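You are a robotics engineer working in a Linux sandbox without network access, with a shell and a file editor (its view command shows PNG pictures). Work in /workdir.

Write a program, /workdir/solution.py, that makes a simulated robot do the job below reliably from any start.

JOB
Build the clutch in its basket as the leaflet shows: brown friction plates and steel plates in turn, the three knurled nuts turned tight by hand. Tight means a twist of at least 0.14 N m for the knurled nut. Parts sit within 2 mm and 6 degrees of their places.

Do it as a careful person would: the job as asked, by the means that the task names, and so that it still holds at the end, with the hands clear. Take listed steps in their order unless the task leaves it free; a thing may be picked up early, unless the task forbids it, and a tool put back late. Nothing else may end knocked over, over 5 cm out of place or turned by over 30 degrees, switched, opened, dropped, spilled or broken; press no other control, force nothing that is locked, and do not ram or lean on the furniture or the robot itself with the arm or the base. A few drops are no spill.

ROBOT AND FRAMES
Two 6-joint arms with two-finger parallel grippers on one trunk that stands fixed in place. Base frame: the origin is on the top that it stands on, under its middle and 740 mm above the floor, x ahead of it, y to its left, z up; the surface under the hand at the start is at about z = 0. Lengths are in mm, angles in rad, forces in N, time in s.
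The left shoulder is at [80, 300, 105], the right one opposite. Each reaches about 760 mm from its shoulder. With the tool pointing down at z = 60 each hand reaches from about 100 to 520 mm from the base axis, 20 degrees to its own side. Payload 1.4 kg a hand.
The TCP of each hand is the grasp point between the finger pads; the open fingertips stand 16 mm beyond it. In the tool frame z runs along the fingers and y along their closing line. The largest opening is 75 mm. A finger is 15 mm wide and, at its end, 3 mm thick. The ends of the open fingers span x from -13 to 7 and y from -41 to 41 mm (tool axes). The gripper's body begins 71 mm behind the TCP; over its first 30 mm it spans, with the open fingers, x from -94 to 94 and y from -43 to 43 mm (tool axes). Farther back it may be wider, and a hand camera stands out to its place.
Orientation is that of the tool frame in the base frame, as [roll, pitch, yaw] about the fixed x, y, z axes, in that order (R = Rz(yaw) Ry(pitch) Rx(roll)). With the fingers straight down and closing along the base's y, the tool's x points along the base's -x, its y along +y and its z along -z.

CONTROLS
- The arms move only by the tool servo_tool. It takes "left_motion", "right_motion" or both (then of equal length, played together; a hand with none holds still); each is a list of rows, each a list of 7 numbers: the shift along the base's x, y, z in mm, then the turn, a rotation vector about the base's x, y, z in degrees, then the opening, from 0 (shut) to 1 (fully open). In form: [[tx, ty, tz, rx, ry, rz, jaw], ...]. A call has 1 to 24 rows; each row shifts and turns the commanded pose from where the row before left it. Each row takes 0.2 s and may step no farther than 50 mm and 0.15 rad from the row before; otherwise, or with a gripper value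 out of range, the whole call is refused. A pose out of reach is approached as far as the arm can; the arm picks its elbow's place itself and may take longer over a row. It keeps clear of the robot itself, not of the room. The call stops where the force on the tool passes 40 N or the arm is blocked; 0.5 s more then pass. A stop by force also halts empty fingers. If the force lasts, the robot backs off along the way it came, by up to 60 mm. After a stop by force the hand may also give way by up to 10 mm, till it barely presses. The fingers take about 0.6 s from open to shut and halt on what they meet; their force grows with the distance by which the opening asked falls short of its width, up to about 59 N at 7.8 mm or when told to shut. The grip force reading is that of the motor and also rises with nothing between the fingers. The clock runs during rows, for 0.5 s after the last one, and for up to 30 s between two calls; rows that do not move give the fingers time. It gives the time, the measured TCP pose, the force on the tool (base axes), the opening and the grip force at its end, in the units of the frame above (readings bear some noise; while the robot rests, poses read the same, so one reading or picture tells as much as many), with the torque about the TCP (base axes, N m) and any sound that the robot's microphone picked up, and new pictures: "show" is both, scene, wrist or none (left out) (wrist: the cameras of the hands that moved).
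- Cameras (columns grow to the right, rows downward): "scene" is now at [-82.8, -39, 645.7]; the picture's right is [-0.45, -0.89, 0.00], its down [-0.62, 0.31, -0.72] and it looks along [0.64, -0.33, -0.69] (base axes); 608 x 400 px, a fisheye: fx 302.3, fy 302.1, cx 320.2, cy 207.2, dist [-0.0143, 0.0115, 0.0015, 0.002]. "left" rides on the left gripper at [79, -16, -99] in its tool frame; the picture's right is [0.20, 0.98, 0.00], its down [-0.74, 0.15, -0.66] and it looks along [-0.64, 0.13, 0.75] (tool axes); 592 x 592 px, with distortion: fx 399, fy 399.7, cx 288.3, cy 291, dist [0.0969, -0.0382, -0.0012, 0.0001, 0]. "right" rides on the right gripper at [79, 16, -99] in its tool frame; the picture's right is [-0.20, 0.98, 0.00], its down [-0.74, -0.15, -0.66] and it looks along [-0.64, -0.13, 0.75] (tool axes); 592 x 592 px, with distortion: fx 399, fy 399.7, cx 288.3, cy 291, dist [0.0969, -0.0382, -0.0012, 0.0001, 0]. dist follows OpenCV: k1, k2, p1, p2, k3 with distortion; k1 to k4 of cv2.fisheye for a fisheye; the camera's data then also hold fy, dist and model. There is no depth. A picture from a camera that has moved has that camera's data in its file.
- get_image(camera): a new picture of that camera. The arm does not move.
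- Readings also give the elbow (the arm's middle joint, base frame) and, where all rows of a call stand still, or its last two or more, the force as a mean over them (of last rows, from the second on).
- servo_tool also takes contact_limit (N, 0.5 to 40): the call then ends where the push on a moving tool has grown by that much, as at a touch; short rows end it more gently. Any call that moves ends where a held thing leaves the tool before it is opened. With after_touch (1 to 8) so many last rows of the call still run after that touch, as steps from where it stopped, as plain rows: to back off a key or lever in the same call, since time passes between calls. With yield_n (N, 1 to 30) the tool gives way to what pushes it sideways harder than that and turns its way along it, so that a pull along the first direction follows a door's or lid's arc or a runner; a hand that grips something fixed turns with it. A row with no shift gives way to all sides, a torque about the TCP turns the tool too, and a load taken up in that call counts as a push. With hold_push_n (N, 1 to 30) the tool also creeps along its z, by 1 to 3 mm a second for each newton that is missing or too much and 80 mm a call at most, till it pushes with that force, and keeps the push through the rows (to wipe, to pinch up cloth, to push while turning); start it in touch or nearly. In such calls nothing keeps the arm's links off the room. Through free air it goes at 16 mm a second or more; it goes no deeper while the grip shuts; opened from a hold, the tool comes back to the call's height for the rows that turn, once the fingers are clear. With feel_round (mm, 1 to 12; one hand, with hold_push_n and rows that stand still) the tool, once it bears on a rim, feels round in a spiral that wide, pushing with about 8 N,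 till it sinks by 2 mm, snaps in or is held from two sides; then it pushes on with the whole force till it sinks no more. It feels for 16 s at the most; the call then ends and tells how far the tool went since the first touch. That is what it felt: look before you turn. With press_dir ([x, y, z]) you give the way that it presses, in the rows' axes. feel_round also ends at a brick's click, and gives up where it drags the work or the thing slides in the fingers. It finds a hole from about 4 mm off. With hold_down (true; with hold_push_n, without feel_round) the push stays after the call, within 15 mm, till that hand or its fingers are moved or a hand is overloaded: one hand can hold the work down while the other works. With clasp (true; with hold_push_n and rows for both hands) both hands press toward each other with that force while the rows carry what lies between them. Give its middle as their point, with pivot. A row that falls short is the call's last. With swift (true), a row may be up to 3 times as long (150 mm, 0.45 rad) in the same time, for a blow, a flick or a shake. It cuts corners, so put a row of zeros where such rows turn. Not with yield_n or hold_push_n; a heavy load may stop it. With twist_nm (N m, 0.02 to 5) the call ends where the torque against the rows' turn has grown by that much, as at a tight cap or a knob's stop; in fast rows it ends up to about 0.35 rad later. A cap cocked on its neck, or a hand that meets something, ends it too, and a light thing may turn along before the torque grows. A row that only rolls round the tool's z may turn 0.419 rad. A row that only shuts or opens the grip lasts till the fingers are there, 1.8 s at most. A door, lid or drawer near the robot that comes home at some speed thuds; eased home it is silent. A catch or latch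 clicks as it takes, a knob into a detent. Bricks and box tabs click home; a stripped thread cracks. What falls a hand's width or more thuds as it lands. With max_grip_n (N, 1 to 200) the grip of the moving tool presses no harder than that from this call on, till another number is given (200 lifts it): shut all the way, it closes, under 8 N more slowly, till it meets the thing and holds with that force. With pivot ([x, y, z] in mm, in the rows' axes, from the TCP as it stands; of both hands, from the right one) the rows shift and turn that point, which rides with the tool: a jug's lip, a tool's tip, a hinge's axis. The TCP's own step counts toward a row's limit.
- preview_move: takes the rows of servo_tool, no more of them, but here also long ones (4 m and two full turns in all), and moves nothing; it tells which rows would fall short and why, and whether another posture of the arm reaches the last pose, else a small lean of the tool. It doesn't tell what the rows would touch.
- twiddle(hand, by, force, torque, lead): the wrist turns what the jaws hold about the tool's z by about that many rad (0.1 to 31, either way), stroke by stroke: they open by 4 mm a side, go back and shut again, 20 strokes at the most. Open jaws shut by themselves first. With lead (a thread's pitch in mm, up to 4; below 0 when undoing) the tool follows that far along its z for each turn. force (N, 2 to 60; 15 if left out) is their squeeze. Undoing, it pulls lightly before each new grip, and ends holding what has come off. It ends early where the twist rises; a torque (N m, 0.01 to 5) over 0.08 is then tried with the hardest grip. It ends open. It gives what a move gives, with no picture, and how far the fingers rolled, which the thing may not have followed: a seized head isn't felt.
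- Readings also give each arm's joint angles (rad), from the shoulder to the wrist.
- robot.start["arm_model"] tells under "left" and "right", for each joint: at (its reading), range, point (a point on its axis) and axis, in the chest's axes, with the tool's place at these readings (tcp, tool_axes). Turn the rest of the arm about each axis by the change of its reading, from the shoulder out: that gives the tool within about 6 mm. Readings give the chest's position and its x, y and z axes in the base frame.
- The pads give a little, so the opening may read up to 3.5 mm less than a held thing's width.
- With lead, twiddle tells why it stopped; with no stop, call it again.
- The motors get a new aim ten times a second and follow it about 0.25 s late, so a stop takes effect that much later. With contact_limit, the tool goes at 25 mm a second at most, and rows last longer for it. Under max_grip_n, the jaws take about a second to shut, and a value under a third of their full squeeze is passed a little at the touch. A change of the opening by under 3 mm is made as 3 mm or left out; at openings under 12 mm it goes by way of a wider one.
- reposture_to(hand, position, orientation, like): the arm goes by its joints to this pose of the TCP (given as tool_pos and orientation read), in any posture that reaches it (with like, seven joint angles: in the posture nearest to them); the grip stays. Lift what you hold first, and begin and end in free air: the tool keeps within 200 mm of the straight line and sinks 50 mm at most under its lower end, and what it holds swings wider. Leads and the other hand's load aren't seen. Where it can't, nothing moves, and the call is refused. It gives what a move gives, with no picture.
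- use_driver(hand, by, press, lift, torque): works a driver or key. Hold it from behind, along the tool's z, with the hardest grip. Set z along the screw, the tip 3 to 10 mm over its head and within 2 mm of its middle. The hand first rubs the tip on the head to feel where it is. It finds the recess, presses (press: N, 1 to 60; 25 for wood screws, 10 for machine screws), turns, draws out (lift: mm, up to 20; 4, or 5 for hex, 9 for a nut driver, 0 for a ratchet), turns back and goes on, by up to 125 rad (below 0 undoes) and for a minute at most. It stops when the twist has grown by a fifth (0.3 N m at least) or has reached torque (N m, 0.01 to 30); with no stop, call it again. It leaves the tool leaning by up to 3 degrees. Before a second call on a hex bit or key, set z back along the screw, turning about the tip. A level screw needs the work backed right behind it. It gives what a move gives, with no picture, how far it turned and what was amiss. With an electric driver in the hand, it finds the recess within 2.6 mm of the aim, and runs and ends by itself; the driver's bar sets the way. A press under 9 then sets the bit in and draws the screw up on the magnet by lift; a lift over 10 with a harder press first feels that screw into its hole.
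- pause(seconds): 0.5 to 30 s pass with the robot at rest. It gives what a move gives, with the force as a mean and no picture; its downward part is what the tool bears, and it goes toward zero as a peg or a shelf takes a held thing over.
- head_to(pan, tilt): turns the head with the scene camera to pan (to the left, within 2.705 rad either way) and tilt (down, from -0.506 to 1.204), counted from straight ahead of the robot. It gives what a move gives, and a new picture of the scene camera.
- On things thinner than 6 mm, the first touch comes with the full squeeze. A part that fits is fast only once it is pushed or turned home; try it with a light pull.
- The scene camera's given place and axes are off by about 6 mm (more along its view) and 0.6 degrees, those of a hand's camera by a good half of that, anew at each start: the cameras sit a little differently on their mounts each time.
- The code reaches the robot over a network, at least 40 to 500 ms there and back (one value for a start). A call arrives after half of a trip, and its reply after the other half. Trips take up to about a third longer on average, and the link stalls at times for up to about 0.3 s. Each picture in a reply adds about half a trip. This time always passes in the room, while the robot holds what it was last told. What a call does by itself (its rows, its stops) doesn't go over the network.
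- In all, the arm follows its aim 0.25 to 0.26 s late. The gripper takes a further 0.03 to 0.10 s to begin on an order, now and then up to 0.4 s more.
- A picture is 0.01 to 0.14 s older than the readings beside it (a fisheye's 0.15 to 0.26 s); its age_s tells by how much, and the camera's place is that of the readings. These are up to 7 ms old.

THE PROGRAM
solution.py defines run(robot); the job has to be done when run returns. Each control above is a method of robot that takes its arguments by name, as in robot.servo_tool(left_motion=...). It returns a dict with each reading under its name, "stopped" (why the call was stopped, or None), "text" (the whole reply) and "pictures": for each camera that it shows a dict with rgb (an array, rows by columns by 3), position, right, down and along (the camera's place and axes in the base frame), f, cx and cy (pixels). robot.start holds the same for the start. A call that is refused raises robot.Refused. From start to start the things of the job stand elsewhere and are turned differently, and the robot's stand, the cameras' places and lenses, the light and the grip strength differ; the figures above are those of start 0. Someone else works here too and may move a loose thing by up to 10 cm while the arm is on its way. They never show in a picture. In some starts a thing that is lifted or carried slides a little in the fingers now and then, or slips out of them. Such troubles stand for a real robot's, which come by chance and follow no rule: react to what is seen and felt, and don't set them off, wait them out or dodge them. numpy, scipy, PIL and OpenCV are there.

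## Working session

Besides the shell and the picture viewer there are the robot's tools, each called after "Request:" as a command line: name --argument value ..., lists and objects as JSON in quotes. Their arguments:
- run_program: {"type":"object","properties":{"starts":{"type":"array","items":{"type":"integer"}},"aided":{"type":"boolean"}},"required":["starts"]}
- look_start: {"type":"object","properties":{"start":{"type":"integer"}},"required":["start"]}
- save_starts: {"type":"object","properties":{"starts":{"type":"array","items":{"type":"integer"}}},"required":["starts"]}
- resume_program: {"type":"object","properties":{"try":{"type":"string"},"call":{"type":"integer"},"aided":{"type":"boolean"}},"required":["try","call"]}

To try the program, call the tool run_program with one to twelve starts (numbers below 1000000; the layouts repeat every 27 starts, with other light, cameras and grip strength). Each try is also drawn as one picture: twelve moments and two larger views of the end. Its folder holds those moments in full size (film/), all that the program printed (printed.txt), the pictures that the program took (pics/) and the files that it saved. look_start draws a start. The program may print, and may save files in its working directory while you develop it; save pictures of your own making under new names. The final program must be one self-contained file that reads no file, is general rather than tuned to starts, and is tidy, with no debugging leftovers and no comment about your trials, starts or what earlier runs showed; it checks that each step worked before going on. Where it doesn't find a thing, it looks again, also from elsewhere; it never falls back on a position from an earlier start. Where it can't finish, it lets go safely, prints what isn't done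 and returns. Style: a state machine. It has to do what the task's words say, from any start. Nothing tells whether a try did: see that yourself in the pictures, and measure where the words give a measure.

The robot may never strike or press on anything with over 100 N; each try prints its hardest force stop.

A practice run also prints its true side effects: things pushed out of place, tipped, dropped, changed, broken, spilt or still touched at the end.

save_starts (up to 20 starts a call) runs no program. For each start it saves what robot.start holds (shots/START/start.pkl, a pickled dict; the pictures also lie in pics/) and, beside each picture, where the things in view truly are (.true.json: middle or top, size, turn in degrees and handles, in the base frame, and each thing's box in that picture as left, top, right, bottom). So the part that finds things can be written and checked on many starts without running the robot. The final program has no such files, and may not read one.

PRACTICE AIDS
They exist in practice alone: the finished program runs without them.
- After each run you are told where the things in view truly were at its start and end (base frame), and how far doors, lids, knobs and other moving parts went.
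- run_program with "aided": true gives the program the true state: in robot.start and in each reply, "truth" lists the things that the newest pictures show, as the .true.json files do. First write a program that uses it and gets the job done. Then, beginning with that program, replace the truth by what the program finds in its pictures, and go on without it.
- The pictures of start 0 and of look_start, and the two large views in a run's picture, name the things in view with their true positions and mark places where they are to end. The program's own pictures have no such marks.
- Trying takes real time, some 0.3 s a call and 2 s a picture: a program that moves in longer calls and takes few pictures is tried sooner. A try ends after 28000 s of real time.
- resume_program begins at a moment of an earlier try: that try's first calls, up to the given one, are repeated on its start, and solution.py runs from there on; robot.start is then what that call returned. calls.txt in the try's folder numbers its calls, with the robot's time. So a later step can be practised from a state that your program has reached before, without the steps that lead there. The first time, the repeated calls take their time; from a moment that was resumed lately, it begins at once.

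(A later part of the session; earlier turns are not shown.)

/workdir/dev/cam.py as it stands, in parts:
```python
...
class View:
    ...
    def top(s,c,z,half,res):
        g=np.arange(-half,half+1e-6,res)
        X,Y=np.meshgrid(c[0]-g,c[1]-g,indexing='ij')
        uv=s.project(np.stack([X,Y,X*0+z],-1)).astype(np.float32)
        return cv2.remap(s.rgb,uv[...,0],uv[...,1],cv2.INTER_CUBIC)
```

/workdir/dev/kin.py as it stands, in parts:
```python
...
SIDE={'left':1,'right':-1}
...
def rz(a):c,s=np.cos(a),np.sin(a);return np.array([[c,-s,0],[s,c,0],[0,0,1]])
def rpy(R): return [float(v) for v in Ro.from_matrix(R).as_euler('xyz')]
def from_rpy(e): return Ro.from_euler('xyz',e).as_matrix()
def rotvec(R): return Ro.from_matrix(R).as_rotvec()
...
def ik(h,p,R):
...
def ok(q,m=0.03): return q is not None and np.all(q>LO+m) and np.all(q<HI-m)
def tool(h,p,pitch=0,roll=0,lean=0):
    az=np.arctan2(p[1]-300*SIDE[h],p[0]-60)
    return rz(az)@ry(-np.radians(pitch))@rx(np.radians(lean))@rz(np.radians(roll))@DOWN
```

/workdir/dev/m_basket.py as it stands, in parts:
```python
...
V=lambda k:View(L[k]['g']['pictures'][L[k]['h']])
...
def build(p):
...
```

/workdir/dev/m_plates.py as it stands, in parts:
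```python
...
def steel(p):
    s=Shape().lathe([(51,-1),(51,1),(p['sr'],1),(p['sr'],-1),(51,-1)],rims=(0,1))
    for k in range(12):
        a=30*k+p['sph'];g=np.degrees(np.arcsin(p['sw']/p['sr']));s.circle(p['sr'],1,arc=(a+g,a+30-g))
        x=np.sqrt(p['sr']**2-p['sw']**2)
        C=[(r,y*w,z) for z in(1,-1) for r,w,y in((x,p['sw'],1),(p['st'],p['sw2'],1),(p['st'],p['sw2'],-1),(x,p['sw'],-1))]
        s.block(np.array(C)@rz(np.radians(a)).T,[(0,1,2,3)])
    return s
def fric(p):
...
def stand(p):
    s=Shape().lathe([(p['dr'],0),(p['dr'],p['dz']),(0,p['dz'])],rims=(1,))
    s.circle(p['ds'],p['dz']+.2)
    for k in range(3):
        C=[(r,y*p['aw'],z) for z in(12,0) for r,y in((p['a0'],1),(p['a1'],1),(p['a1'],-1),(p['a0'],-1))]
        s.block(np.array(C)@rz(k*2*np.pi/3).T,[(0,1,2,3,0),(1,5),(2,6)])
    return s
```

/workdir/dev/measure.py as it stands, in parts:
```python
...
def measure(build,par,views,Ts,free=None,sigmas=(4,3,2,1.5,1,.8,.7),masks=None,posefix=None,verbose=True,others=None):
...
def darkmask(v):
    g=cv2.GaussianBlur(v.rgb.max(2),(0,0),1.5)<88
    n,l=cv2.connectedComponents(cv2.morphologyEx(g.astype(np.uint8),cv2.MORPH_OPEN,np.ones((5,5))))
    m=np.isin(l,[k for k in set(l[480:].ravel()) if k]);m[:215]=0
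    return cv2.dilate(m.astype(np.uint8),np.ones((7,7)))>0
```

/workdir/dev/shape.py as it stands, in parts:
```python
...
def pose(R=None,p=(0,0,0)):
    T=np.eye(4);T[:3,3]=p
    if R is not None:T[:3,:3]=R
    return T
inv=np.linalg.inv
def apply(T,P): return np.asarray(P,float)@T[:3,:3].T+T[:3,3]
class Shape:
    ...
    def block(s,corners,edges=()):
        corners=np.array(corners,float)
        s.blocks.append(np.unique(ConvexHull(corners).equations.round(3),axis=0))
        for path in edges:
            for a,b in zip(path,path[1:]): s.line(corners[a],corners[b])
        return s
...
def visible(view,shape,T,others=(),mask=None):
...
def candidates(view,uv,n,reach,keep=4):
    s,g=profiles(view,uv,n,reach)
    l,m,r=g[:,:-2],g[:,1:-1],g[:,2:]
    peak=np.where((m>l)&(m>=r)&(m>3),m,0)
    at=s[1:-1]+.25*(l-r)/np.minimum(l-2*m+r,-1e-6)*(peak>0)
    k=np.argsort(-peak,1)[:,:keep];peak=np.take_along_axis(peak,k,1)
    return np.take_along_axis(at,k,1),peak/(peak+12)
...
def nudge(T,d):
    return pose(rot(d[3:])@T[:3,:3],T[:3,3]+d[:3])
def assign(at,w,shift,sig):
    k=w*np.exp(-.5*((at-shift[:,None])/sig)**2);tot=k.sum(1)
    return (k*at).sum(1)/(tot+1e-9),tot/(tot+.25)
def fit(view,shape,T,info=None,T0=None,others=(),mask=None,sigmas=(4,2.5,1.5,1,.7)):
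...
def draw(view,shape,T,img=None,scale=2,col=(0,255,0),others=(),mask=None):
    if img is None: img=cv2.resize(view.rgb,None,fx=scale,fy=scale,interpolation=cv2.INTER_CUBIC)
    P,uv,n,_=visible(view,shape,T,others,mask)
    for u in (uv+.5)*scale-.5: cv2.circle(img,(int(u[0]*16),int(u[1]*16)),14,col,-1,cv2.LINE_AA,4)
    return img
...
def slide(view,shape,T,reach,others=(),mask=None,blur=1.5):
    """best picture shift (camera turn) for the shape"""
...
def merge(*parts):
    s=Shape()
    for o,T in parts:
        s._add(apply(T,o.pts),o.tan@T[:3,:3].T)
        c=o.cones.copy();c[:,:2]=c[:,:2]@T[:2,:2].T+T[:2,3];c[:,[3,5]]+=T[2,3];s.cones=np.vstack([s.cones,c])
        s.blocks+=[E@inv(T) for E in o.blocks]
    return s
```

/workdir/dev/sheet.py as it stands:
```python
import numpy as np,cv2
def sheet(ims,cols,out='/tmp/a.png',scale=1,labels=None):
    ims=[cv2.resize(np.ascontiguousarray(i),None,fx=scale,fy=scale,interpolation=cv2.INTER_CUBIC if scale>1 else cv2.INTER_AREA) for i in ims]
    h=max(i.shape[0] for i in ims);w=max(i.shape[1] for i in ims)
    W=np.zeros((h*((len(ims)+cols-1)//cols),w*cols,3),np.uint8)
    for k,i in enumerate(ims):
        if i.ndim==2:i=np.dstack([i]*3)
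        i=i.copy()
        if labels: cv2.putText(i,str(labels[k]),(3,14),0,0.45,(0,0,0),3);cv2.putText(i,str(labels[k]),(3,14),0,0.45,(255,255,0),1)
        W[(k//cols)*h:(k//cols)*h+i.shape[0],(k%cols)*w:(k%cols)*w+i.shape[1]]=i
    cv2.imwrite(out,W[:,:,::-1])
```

View /tmp/a.png

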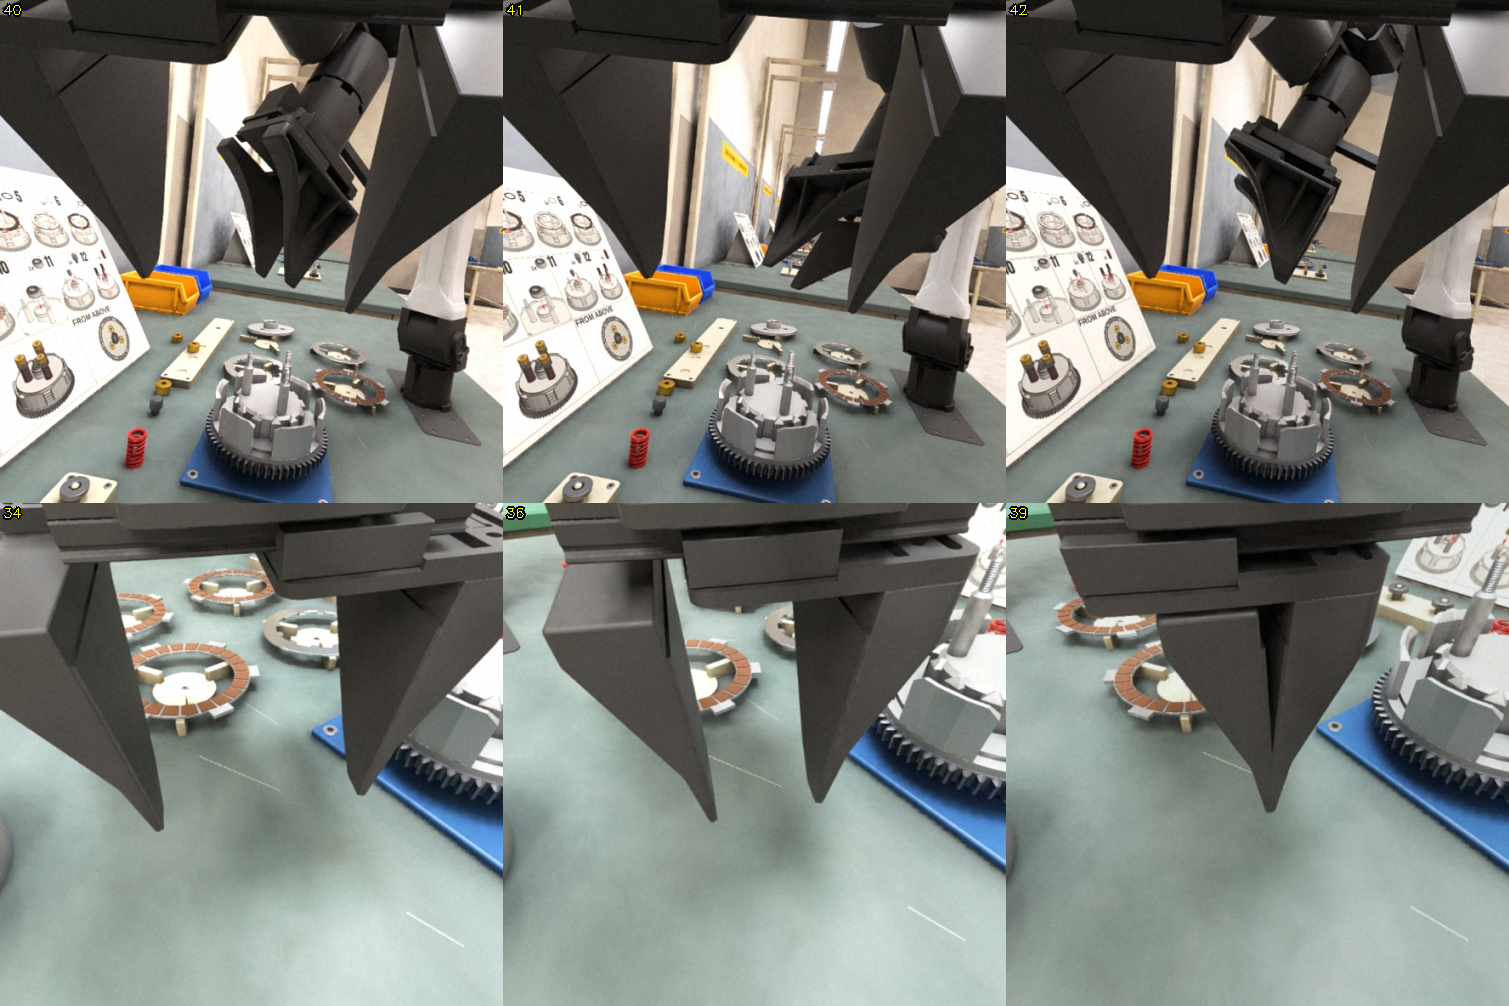

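View /tmp/b.png

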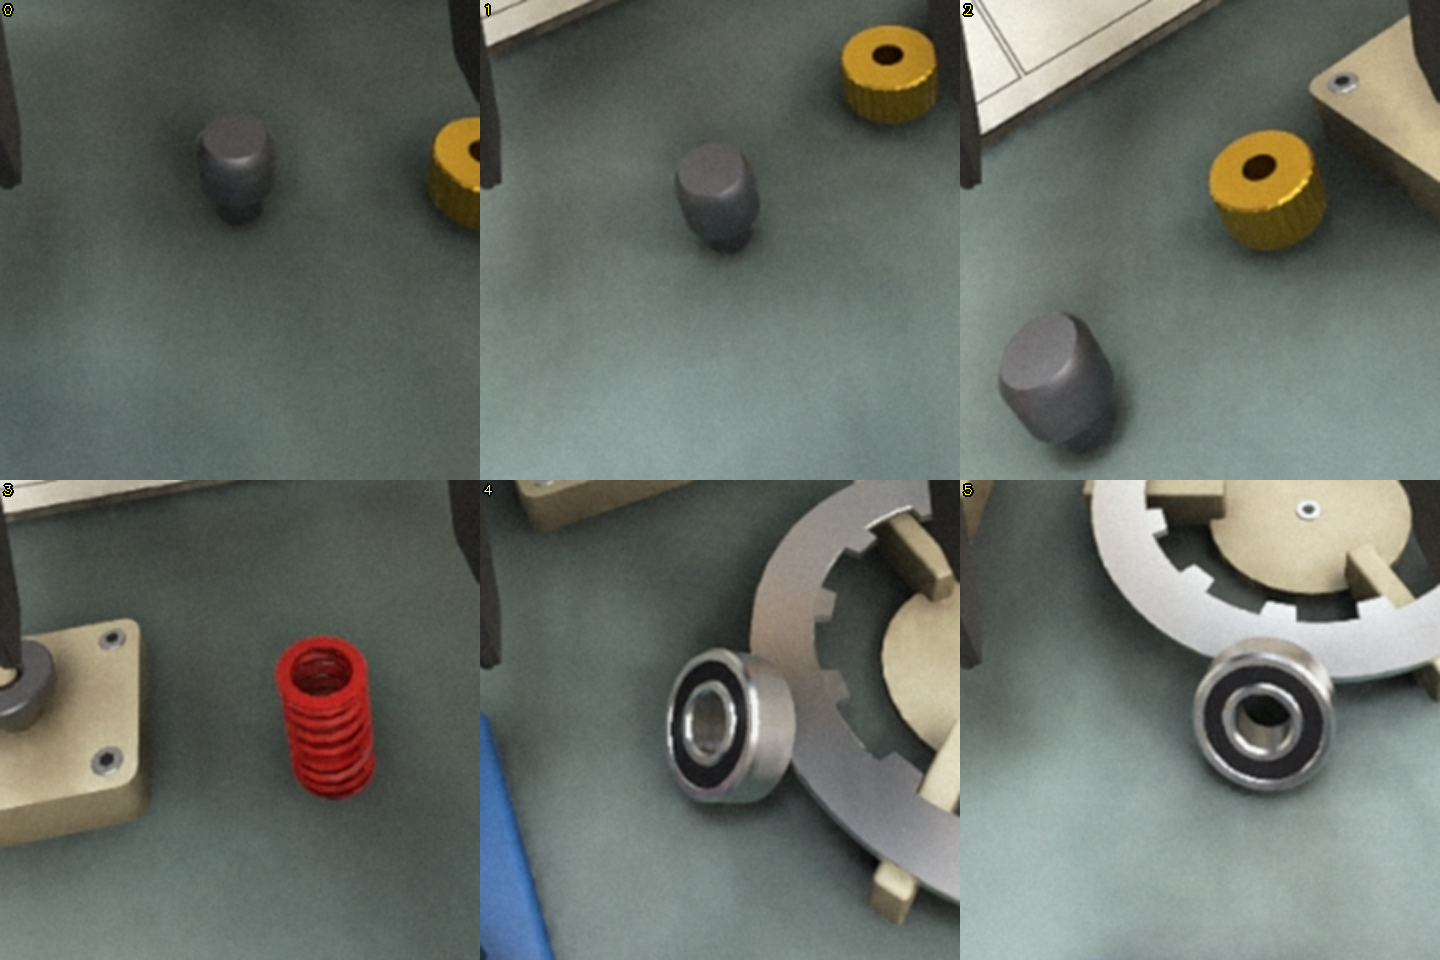

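```bash
cd /workdir; cat > /tmp/t2.py <<'E'
exec(open('/workdir/dev/m_basket.py').read().split('Pz=')[0])
par,Td=pickle.load(open('/workdir/dev/p4.pkl','rb'));S=build(par);T=Td[1]
L=pickle.load(open('/workdir/runs/006_start1/log.pkl','rb'))
Wd=pose(None,(290,-100,0));from kin import *
for k in range(6,34):
    v=V(k);m=darkmask(v);T,sc,n=fit(v,S,T,mask=m,sigmas=(6,4,3,2,1.5,1,.7))
    C=Wd@inv(T);r=L[k]['r'];Tt=pose(from_rpy(r['right_orientation']),r['right_tool_pos']);Tt2=C@inv(pose(v.R,v.p))@Tt
    print(k,round(sc,2),Tt[:3,3],Tt2[:3,3]-Tt[:3,3],np.degrees(rotvec(C[:3,:3]@v.R.T)))
v=V(34);r=L[34]['r'];Tt=pose(from_rpy(r['right_orientation']),r['right_tool_pos']);M=inv(Tt)@pose(v.R,v.p);print(M)
ims=[]
for y in(-37.5,37.5):
    X,Z=np.meshgrid(np.arange(-100,30,.25),np.arange(-90,30,.25))
    uv=v.pix(apply(inv(M),np.stack([X,X*0+y,Z],-1))).astype(np.float32)
    i=cv2.remap(v.rgb,uv[...,0],uv[...,1],cv2.INTER_CUBIC);i=(255*(i/255.)**.6).astype(np.uint8)
    for k in range(0,520,40): i[k:k+1,::3]=(255,0,0) if k!=360 else (0,255,0);i[::3,k]=(255,0,0) if k!=400 else (0,255,0)
    ims.append(i)
i=V(42).rgb[::-1,::-1][90:350,210:470];ims.append(cv2.resize((255*(i/255.)**.5).astype(np.uint8),None,fx=2,fy=2,interpolation=cv2.INTER_CUBIC))
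sheet(ims,3)
E
time python3 /tmp/t2.py
```

```text
6 0.56 [ 289.7 -100.1  134.6] [-0.19 14.28 -3.78] [ 2.29 -3.87 -1.08]
7 0.56 [ 289.7 -100.1  134.6] [-0.17 14.27 -3.77] [ 2.3  -3.85 -1.08]
8 0.56 [ 290.  -100.3  134.6] [-0.63 14.73 -3.74] [ 2.3  -3.87 -0.98]
9 0.56 [ 291.  -100.3  135.2] [-0.67 14.61 -3.63] [ 2.29 -3.85 -0.97]
10 0.56 [292.2 -99.6 135.5] [-0.75 14.63 -3.74] [ 2.28 -3.88 -0.96]
11 0.56 [ 292.6 -100.   135.5] [-0.71 14.71 -3.67] [ 2.27 -3.88 -0.95]
12 0.56 [ 292.6 -100.   135.5] [-0.67 14.69 -3.68] [ 2.28 -3.87 -0.94]
13 0.55 [292.3 -99.8 135.5] [-0.47 14.38 -3.73] [ 2.28 -3.89 -1.01]
14 0.56 [291.7 -99.7 135. ] [-0.16 14.16 -3.73] [ 2.25 -3.86 -1.08]
15 0.56 [291.4 -99.5 134.9] [ 0.06 14.06 -3.44] [ 2.25 -3.86 -1.12]
16 0.56 [291.1 -99.2 134.9] [ 0.18 13.95 -3.47] [ 2.26 -3.85 -1.17]
17 0.56 [290.5 -98.7 135. ] [ 0.1  13.87 -3.68] [ 2.29 -3.87 -1.17]
18 0.56 [290.3 -97.9 136.1] [ 0.19 13.84 -3.75] [ 2.26 -3.88 -1.19]
19 0.56 [290.7 -97.9 136. ] [-0.01 13.92 -3.66] [ 2.26 -3.87 -1.16]
20 0.56 [290.5 -98.4 135.8] [-0.17 14.22 -3.74] [ 2.24 -3.88 -1.13]
21 0.56 [290.7 -99.7 134.9] [-0.34 14.35 -3.65] [ 2.25 -3.84 -1.04]
22 0.56 [290.2 -99.6 135.3] [-0.21 14.36 -3.67] [ 2.26 -3.84 -1.06]
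23 0.56 [ 289.7 -100.1  135.7] [-0.49 14.49 -3.86] [ 2.27 -3.86 -1.01]
24 0.56 [290.2 -99.5 137.2] [-0.63 14.62 -3.56] [ 2.25 -3.88 -1.03]
25 0.55 [290.1 -99.2 137.2] [-0.4  14.45 -3.55] [ 2.26 -3.89 -1.07]
26 0.56 [290.2 -99.6 136.1] [-0.6  14.32 -3.69] [ 2.25 -3.83 -1.03]
27 0.57 [290.1 -99.7 134.8] [-0.29 14.54 -3.77] [ 2.25 -3.85 -1.06]
28 0.56 [ 293.7 -100.4  135.3] [-0.75 14.63 -3.79] [ 2.26 -3.85 -0.99]
29 0.56 [290.4 -99.8 134.4] [ 0.07 13.77 -3.8 ] [ 2.22 -3.91 -1.18]
30 0.57 [290.3 -95.7 136.1] [-0.04 13.93 -3.56] [ 2.33 -3.84 -1.16]
31 0.57 [289.7 -99.6 133.3] [-0.88 14.66 -3.82] [ 2.24 -3.85 -0.96]
32 0.56 [ 289.5 -100.1  138.9] [-0.64 14.71 -3.85] [ 2.26 -3.88 -0.99]
33 0.56 [290.  -99.9 134.3] [-0.48 14.57 -3.69] [ 2.25 -3.87 -1.01]
[[ -0.2   -0.74  -0.64  79.52]
 [  0.98  -0.15  -0.13  16.31]
 [  0.    -0.66   0.76 -99.53]
 [  0.     0.     0.     1.  ]]
real	0m6.500s
user	0m6.191s
sys	0m0.525s
```

View /tmp/a.png

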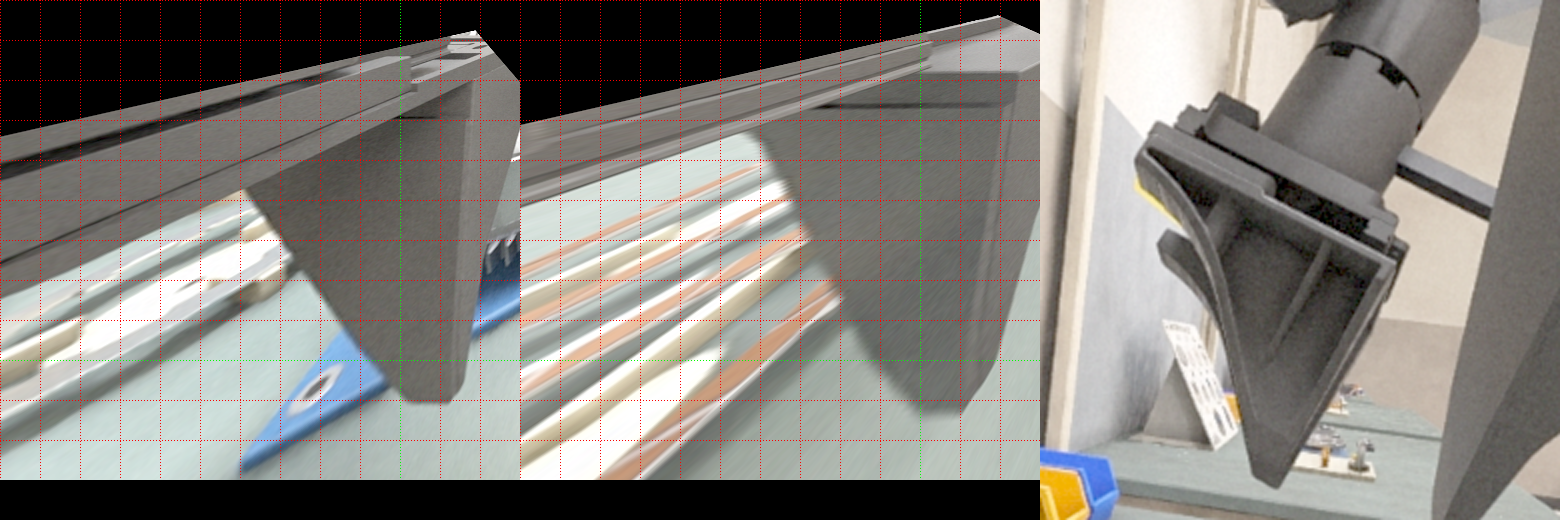

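```bash
cd /workdir
cat > dev/m_finger.py <<'E'
import sys;sys.path.insert(0,'/workdir/dev')
from sheet import *;from cam import *;from measure import *;from kin import *
import pickle
np.set_printoptions(precision=2,suppress=True)
def fing(p,w):
    s=Shape(1.)
    for sg in(1,-1):
        y=lambda t:sg*(w/2+t)
        A=[(p['xa'],y(p['y0']),p['zt']),(p['xb'],y(p['y0']),p['zt']),(p['xb'],y(p['t0']),p['zt']),(p['xa'],y(p['t0']),p['zt'])]
        B=[(p['xa1'],y(p['y1']),p['z1']),(p['xb1'],y(p['y1']),p['z1']),(p['xb1'],y(p['t1']),p['z1']),(p['xa1'],y(p['t1']),p['z1'])]
        C=[(p['xa2'],y(p['y2']),-35),(p['xb2'],y(p['y2']),-35),(p['xb2'],y(p['t2']),-35),(p['xa2'],y(p['t2']),-35)]
        s.block(A+B,[(4,0,1,2,6)]).block(B+C,[(0,4),(2,6)])
    return s
def mount(v,r,h): return inv(pose(from_rpy(r[h+'_orientation']),r[h+'_tool_pos']))@pose(v.R,v.p)
E
cat > /tmp/t.py <<'E'
exec(open('/workdir/dev/m_finger.py').read())
L=pickle.load(open('/workdir/runs/006_start1/log.pkl','rb'))
V=lambda k:View(L[k]['g']['pictures'][L[k]['h']])
p=dict(xa=-3,xb=7,zt=16,y0=0,t0=1.5,xa1=-15,xb1=8,z1=-5,y1=0,t1=7,xa2=-40,xb2=12,y2=0,t2=22)
M=mount(V(34),L[34]['r'],'right')
ims=[]
for k in(34,36,39):
    S=fing(p,L[k]['r']['right_width']);ims.append(draw(V(k),S,inv(M),scale=2.5)[450:1000,300:1200])
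sheet(ims[:2],2)
E
python3 /tmp/t.py
```

```text
(no output)
```

View /tmp/a.png

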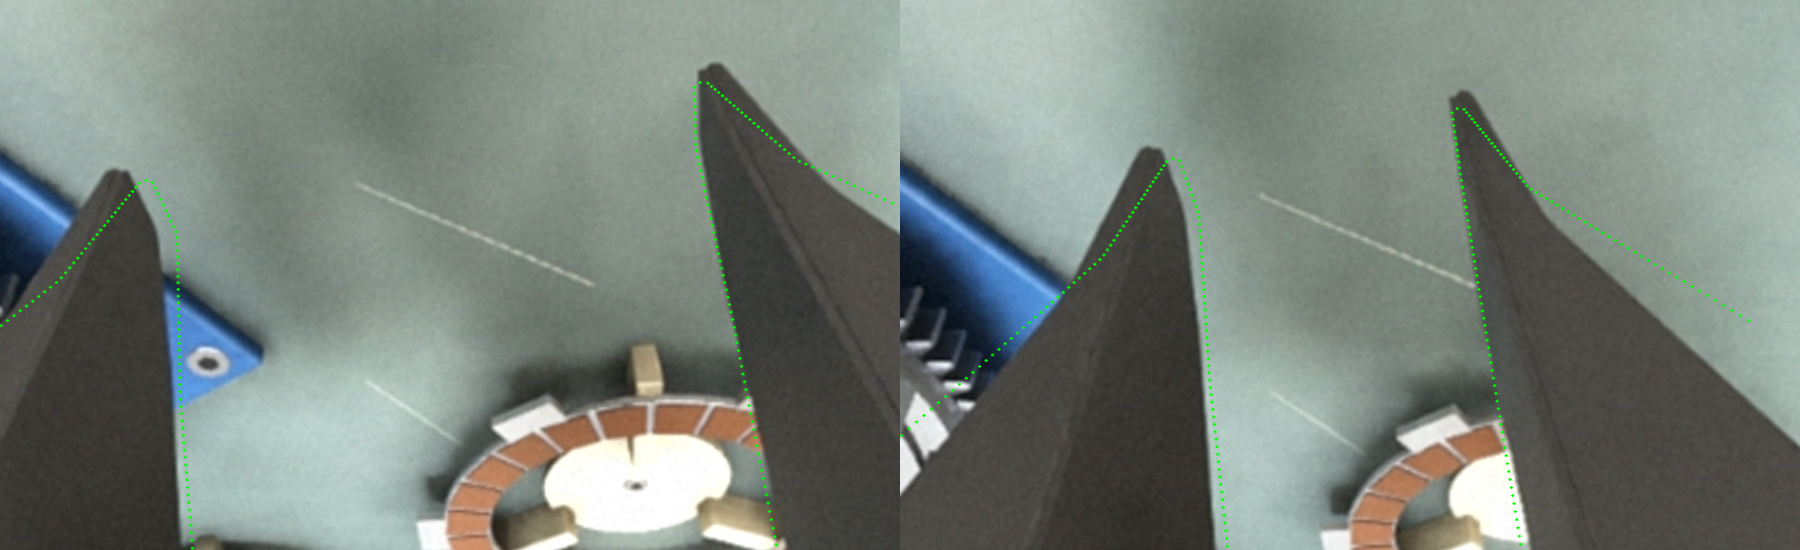

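```bash
cd /workdir; cat > /tmp/t.py <<'E'
exec(open('/workdir/dev/m_finger.py').read())
import measure as ME
L=pickle.load(open('/workdir/runs/006_start1/log.pkl','rb'))
V=lambda k:View(L[k]['g']['pictures'][L[k]['h']])
p=dict(xa=-3,xb=7,zt=16,y0=0,t0=2.5,xa1=-15,xb1=8,z1=-5,y1=0,t1=5.5,xa2=-40,xb2=12,y2=0,t2=15,tx=3,ty=0,tz=-3)
M=mount(V(34),L[34]['r'],'right')
ks=[34,35,36,37,38];vs=[V(k) for k in ks];ws=[L[k]['r']['right_width'] for k in ks]
free=[k for k in p if k not in('zt','xb','y0')]
for sig in(8,6,4,3,2,2,1.5,1,1,.7,.7):
    rows=[]
    for v,w in zip(vs,ws):
        def mk(p): return fing(p,w),inv(M)@pose(None,(p['tx'],p['ty'],p['tz']))
        S,T=mk(p);P,uv,nn,idx=visible(v,S,T);at,wt=candidates(v,uv,nn,int(2.5*sig+2),keep=1);J=np.zeros((len(P),len(free)))
        for j,k in enumerate(free):
            s,T2=mk({**p,k:p[k]+1e-3})
            if len(s.pts)==len(S.pts): J[:,j]=((v.pix(apply(T2,s.pts[idx]))-uv)*nn).sum(1)*1e3
        rows.append((J,at,wt))
    J,at,w=(np.vstack([r[k] for r in rows]) for k in range(3));d=np.zeros(len(free))
    for _ in range(10):
        goal,wt=assign(at,w,J@d,sig);W=wt/(2*sig*sig);d=np.linalg.solve(J.T@(J*W[:,None])+np.eye(len(d))*.05,J.T@(W*goal))
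    for j,k in enumerate(free):p[k]+=d[j]
print(wt.mean(),{k:round(float(v),2) for k,v in p.items()})
ims=[]
for k in(34,37):
    S=fing(p,L[k]['r']['right_width']);ims.append(draw(V(k),S,inv(M)@pose(None,(p['tx'],p['ty'],p['tz'])),scale=2.5)[450:1000,300:1200])
sheet(ims[:2],2)
out={'left':[],'right':[]}
for s in list(range(29))+[54]:
    d=pickle.load(open(f'/workdir/shots/{s}/start.pkl','rb'))
    for h in out:
        v=View(d['pictures'][h]);M=mount(v,d,h);S=fing(p,d[h+'_width']);T0=inv(M)
        sc,T=slide(v,S,T0,30)
        T=pose(T0[:3,:3],T[:3,3])
        T,sc,n=fit(v,S,T,np.diag([.02]*3+[3e4]*3),T0,sigmas=(6,4,3,2,1.5,1,.7,.7));E=M@T
        out[h].append(np.r_[E[:3,3],np.degrees(rotvec(E[:3,:3])),sc,M[:3,3]])
for h in out:
    a=np.array(out[h]);print(h,a[:6],'\n',np.median(a,0),a.std(0),np.sort(a[:,6])[:5])
E
python3 /tmp/t.py
```

```text
0.7075007627201387 {'xa': -4.98, 'xb': 7.0, 'zt': 16.0, 'y0': 0.0, 't0': 2.82, 'xa1': -27.6, 'xb1': 6.63, 'z1': -10.49, 'y1': 0.69, 't1': 7.7, 'xa2': -50.14, 'xb2': 6.9, 'y2': 2.42, 't2': 17.61, 'tx': 5.11, 'ty': -0.37, 'tz': -4.61}
left [[ -0.63  -1.26  -5.74   0.22  -0.17   0.21   0.75  80.29 -16.8  -99.04]
 [  2.94   3.6   -8.99  -0.12  -0.2   -0.21   0.75  79.69 -16.7  -99.23]
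 [  0.89   2.24   0.01   0.18   0.03   0.13   0.75  78.49 -17.69 -99.11]
 [  2.5   -0.38   0.88   0.11  -0.11   0.16   0.74  80.01 -15.72 -99.07]
 [ -2.13   3.48   0.5    0.42  -0.35  -0.04   0.68  79.87 -17.78 -99.07]
 [ -4.5   -0.89   1.69   0.29  -0.12   0.23   0.71  78.17 -15.68 -99.14]] 
 [ -0.55  -0.1   -0.91   0.23  -0.07   0.17   0.74  78.9  -16.1  -99.1 ] [3.6  2.63 3.46 0.24 0.18 0.19 0.02 0.96 0.91 0.26] [0.67 0.68 0.7  0.7  0.7 ]
right [[  0.69  -2.36  -2.27   0.19   0.09  -0.42   0.75  80.12  15.8  -99.79]
 [  4.92  -0.97  -4.58  -0.02  -0.01   0.03   0.73  79.38  16.08 -99.48]
 [  0.72  -1.01   1.91   0.17  -0.32  -0.28   0.73  78.41  15.73 -99.76]
 [  0.32   0.55  -4.61   0.27  -0.38  -0.33   0.74  80.    16.49 -99.63]
 [ -0.37  -6.55   1.45   0.16   0.13  -0.06   0.73  79.23  15.43 -99.79]
 [  2.95   2.67  -7.75   0.29  -0.08  -0.07   0.75  78.4   17.18 -99.72]] 
 [ -0.63  -0.88  -0.32  -0.01  -0.14  -0.06   0.74  78.81  16.47 -99.79] [3.09 2.71 3.84 0.24 0.18 0.2  0.01 0.75 0.74 0.18] [0.72 0.72 0.72 0.72 0.72]
```

View /tmp/a.png

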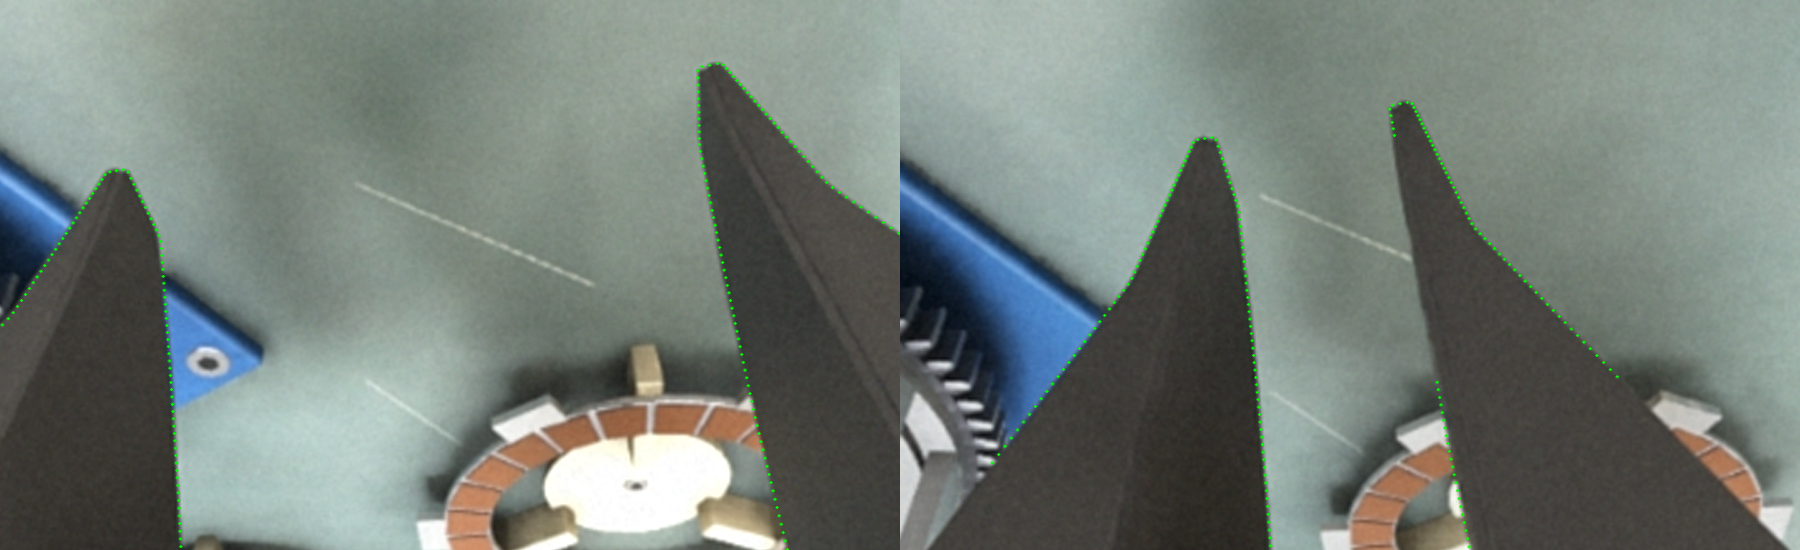

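```bash
cd /workdir
cat > /tmp/t.py <<'E'
exec(open('/workdir/dev/m_plates.py').read())
from kin import *
ps=dict(sr=38.5,sph=0,sw=3.65,sw2=3.25,st=35,dr=24,dz=3,ds=3,aw=3,a0=20,a1=55)
pf=dict(fr=38.5,fo=50.3,fi=39,fw=7.75,ft=57.5,fz=1.5,fph=0.9,fg=0)
def yaw(a,x,y,z): return pose(rz(np.radians(a+90)),(x-290,y+100,z))
rest=merge((steel(ps),yaw(-70,320,-265,13)),(steel(ps),yaw(-78,320,65,13)),(fric(pf),yaw(-108,320,205,13.5)),(fric(pf),yaw(-102,180,205,13.5)),(fric(pf),yaw(-90,180,65,13.5)),(fric(pf),yaw(-96,180,-265,13.5)),*[(stand(ps),yaw(-90,x,y,0)) for x,y in((320,-265),(320,65),(180,65),(180,-265),(320,-405),(320,205),(180,205))])
Wd=pose(None,(290,-100,0));ims=[]
for k,c in((12,(135,-230)),(24,(135,230)),(22,(135,165))):
    v=V(k);m=darkmask(v);best=[]
    for dz in(-12,-6,0,6):
        sc,T1=slide(v,rest,nudge(inv(pose(v.R,v.p))@Wd,np.r_[0,0,dz,0,0,0]),70,mask=m,blur=2)
        best.append(fit(v,rest,T1,mask=m,sigmas=(6,5,4,3,2.5,2,1.5,1,.7)))
    T,sc,n=max(best,key=lambda b:b[1]);print(k,sc,n)
    C=inv(T);v.R,v.p=C[:3,:3],C[:3,3]
    i=v.top(c,12,160,.4)[300:500].copy()
    for q in range(0,801,25): i[::3,q]=(255,0,0) if q!=400 else (0,255,0)
    for q in range(0,200,25): i[q,::3]=(255,0,0) if q!=100 else (0,255,0)
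    ims.append(i)
sheet(ims,1,scale=1.5)
E
python3 /tmp/t.py
```

```text
12 0.6607720462272612 810
24 0.6232911183434503 3472
22 0.6906592710771068 682
```

View /tmp/a.png

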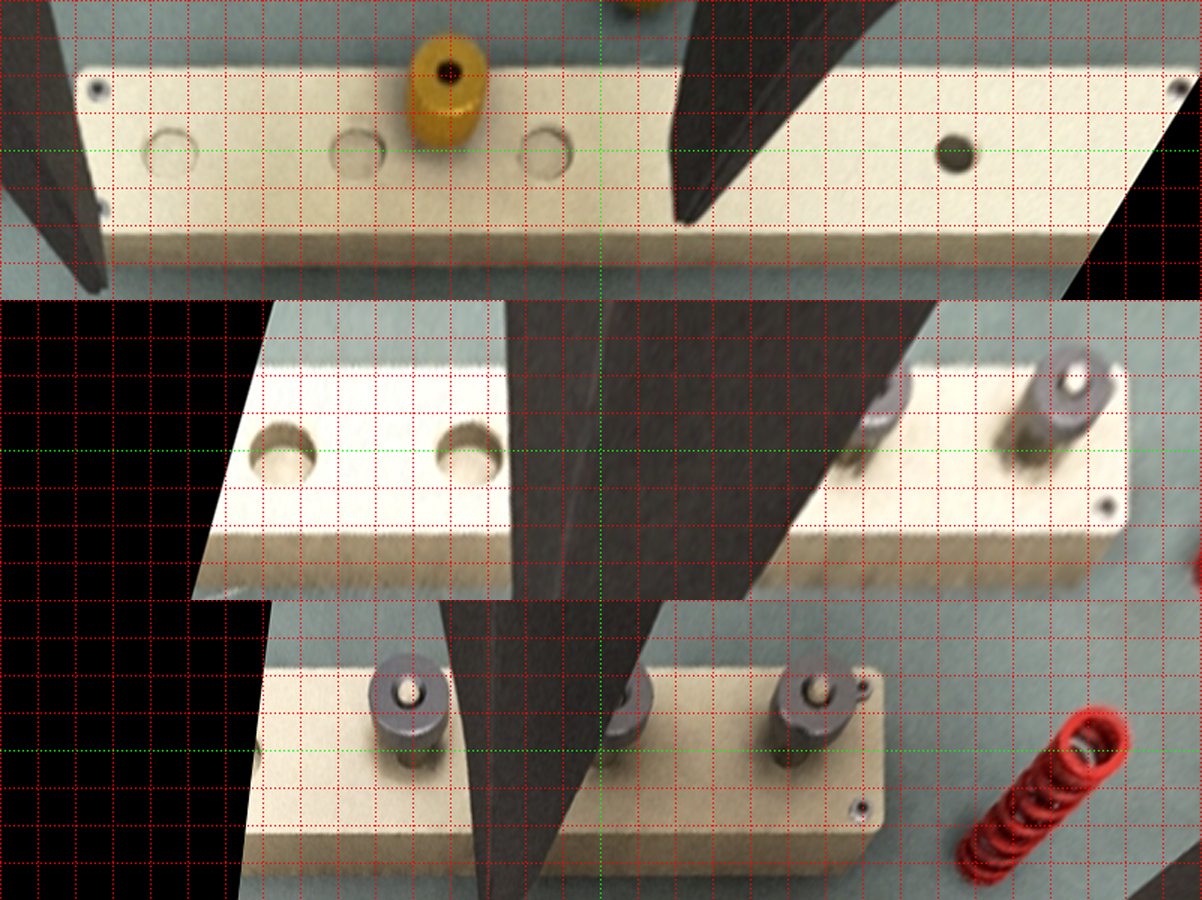

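```bash
cd /workdir
cat > solution.py <<'E'
import sys;sys.path.insert(0,'/workdir/dev')
from kin import *
import pickle
np.set_printoptions(precision=2,suppress=True)
def run(robot):
    log=[dict(tag='start',r=robot.start)]
    def snap(tag,h,cam=None,r=None):
        r=r or robot.pause(seconds=0.5)
        g=robot.get_image(camera=cam or h)
        log.append(dict(tag=tag,h=cam or h,r=r,g=g))
    def go(h,p,pitch=0,roll=0,lean=0,tag='',cam=None,R=None):
        if R is None: R=tool(h,p,pitch,roll,lean)
        if not ok(ik(h,p,R),0.04): return False
        try:
            r=robot.reposture_to(hand=h,position=[float(v) for v in p],orientation=rpy(R))
        except robot.Refused as e: print('refused',tag,p,e);return False
        if tag: snap(tag,h,cam)
        return True
    rng=np.random.default_rng(1)
    for h,ys in(('right',(-420,60)),('left',(-110,220))):
        n=0
        go(h,[330,300*SIDE[h],170],15)
        while n<24:
            p=np.array([rng.uniform(170,430),rng.uniform(*ys),rng.uniform(130,190)])
            if np.hypot(p[0]-60,p[1]-300*SIDE[h])<200: continue
            n+=go(h,p,rng.uniform(0,35),rng.uniform(-100,100),rng.uniform(-15,15),tag='cal')
        go(h,[300,450*SIDE[h],190],20)
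    for pan,tilt in((0,1.2),(-.5,1.),(.5,1.),(-.3,.7),(-1,1.1)):
        log.append(dict(tag='scene',r=robot.head_to(pan=pan,tilt=tilt)))
    pickle.dump(log,open('log.pkl','wb'))
E
```

```text
(no output)
```

Request:
run_program --starts '[1,28,55]'

```text
start 1: the program ran to its end; ended at 192 s after 153 calls; force stops 0; side effects: none; picture: runs/007_start1/film.png
truly, at the start (base frame, mm): friction plate middle [180.0, 65.0, 14.0], turned -90.0 degrees; steel clutch plate middle [180.0, -405.0, 13.0], turned -86.0 degrees; friction plate middle [180.0, -265.0, 14.0], turned -96.0 degrees; steel clutch plate middle [320.0, 65.0, 13.0], turned -78.0 degrees; friction plate middle [180.0, 205.0, 14.0], turned -102.0 degrees; steel clutch plate middle [320.0, -265.0, 13.0], turned -70.0 degrees; friction plate middle [320.0, 205.0, 14.0], turned -108.0 degrees; pressure plate middle [320.0, -481.0, 17.0], turned -155.0 degrees; release bearing middle [329.0, -207.0, 13.0], turned 99.0 degrees; clutch spring middle [408.0, -48.0, 14.0], turned -3.0 degrees; clutch spring middle [541.0, 278.0, 14.0], turned -103.0 degrees; clutch spring middle [180.0, 321.0, 14.0], turned 114.0 degrees; knurled nut middle [433.0, -170.0, 7.0], turned 153.0 degrees; knurled nut middle [432.0, -287.0, 19.0], turned 164.0 degrees; knurled nut middle [481.0, -345.0, 7.0], turned 142.0 degrees; clutch basket middle [290.0, -100.0, 55.0], turned -90.0 degrees
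truly, at the end (base frame, mm): friction plate middle [180.0, 65.0, 14.0], turned -90.0 degrees; steel clutch plate middle [180.0, -405.0, 13.0], turned -86.0 degrees; friction plate middle [180.0, -265.0, 14.0], turned -96.0 degrees; steel clutch plate middle [320.0, 65.0, 13.0], turned -78.0 degrees; friction plate middle [180.0, 205.0, 14.0], turned -102.0 degrees; steel clutch plate middle [320.0, -265.0, 13.0], turned -70.0 degrees; friction plate middle [320.0, 205.0, 14.0], turned -108.0 degrees; pressure plate middle [320.0, -481.0, 17.0], turned -155.0 degrees; release bearing middle [329.0, -207.0, 13.0], turned 99.0 degrees; lifter pin middle [422.0, -124.0, 10.0], turned 6.0 degrees; clutch spring middle [408.0, -48.0, 14.0], turned -3.0 degrees; spring retainer middle [425.0, 115.0, 22.0], turned -90.0 degrees; clutch spring middle [541.0, 278.0, 14.0], turned -103.0 degrees; spring retainer middle [425.0, 65.0, 22.0], turned -90.0 degrees; clutch spring middle [180.0, 321.0, 14.0], turned 114.0 degrees; spring retainer middle [425.0, 15.0, 22.0], turned -90.0 degrees

start 28: the program ran to its end; ended at 154 s after 153 calls; force stops 0; side effects: none; picture: runs/007_start28/film.png
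truly, at the start (base frame, mm): friction plate middle [180.0, 65.0, 14.0], turned -90.0 degrees; friction plate middle [180.0, -265.0, 14.0], turned -96.0 degrees; steel clutch plate middle [320.0, 65.0, 13.0], turned -78.0 degrees; friction plate middle [180.0, 205.0, 14.0], turned -102.0 degrees; steel clutch plate middle [320.0, -265.0, 13.0], turned -70.0 degrees; friction plate middle [320.0, 205.0, 14.0], turned -108.0 degrees; pressure plate middle [320.0, -481.0, 17.0], turned -155.0 degrees; release bearing middle [329.0, -207.0, 13.0], turned 99.0 degrees; clutch spring middle [408.0, -48.0, 14.0], turned -3.0 degrees; clutch spring middle [541.0, 278.0, 14.0], turned -103.0 degrees; clutch spring middle [180.0, 321.0, 14.0], turned 114.0 degrees; knurled nut middle [433.0, -170.0, 7.0], turned 153.0 degrees; knurled nut middle [432.0, -287.0, 19.0], turned 164.0 degrees; knurled nut middle [481.0, -345.0, 7.0], turned 142.0 degrees; clutch basket middle [290.0, -100.0, 55.0], turned -90.0 degrees; leaflet middle [604.0, -80.0, 133.0], turned -90.0 degrees
truly, at the end (base frame, mm): friction plate middle [180.0, 65.0, 14.0], turned -90.0 degrees; steel clutch plate middle [180.0, -405.0, 13.0], turned -86.0 degrees; friction plate middle [180.0, -265.0, 14.0], turned -96.0 degrees; steel clutch plate middle [320.0, 65.0, 13.0], turned -78.0 degrees; friction plate middle [180.0, 205.0, 14.0], turned -102.0 degrees; steel clutch plate middle [320.0, -265.0, 13.0], turned -70.0 degrees; friction plate middle [320.0, 205.0, 14.0], turned -108.0 degrees; pressure plate middle [320.0, -481.0, 17.0], turned -155.0 degrees; release bearing middle [329.0, -207.0, 13.0], turned 99.0 degrees; lifter pin middle [422.0, -124.0, 10.0], turned 6.0 degrees; clutch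 spring middle [408.0, -48.0, 14.0], turned -3.0 degrees; spring retainer middle [425.0, 115.0, 22.0], turned -90.0 degrees; clutch spring middle [541.0, 278.0, 14.0], turned -103.0 degrees; spring retainer middle [425.0, 65.0, 22.0], turned -90.0 degrees; clutch spring middle [180.0, 321.0, 14.0], turned 114.0 degrees; spring retainer middle [425.0, 15.0, 22.0], turned -90.0 degrees

start 55: the program ran to its end; ended at 170 s after 153 calls; force stops 0; side effects: none; picture: runs/007_start55/film.png
truly, at the start (base frame, mm): friction plate middle [180.0, 65.0, 14.0], turned -90.0 degrees; friction plate middle [180.0, -265.0, 14.0], turned -96.0 degrees; steel clutch plate middle [320.0, 65.0, 13.0], turned -78.0 degrees; friction plate middle [180.0, 205.0, 14.0], turned -102.0 degrees; steel clutch plate middle [320.0, -265.0, 13.0], turned -70.0 degrees; friction plate middle [320.0, 205.0, 14.0], turned -108.0 degrees; pressure plate middle [320.0, -481.0, 17.0], turned -155.0 degrees; release bearing middle [329.0, -207.0, 13.0], turned 99.0 degrees; clutch spring middle [408.0, -48.0, 14.0], turned -3.0 degrees; clutch spring middle [541.0, 278.0, 14.0], turned -103.0 degrees; clutch spring middle [180.0, 321.0, 14.0], turned 114.0 degrees; knurled nut middle [433.0, -170.0, 7.0], turned 153.0 degrees; knurled nut middle [432.0, -287.0, 19.0], turned 164.0 degrees; knurled nut middle [481.0, -345.0, 7.0], turned 142.0 degrees; clutch basket middle [290.0, -100.0, 55.0], turned -90.0 degrees; leaflet middle [604.0, -80.0, 133.0], turned -90.0 degrees
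truly, at the end (base frame, mm): friction plate middle [180.0, 65.0, 14.0], turned -90.0 degrees; steel clutch plate middle [180.0, -405.0, 13.0], turned -86.0 degrees; friction plate middle [180.0, -265.0, 14.0], turned -96.0 degrees; steel clutch plate middle [320.0, 65.0, 13.0], turned -78.0 degrees; friction plate middle [180.0, 205.0, 14.0], turned -102.0 degrees; steel clutch plate middle [320.0, -265.0, 13.0], turned -70.0 degrees; friction plate middle [320.0, 205.0, 14.0], turned -108.0 degrees; pressure plate middle [320.0, -481.0, 17.0], turned -155.0 degrees; release bearing middle [329.0, -207.0, 13.0], turned 99.0 degrees; lifter pin middle [422.0, -124.0, 10.0], turned 6.0 degrees; clutch spring middle [408.0, -48.0, 14.0], turned -3.0 degrees; spring retainer middle [425.0, 115.0, 22.0], turned -90.0 degrees; clutch spring middle [541.0, 278.0, 14.0], turned -103.0 degrees; spring retainer middle [425.0, 65.0, 22.0], turned -90.0 degrees; clutch spring middle [180.0, 321.0, 14.0], turned 114.0 degrees; spring retainer middle [425.0, 15.0, 22.0], turned -90.0 degrees
```

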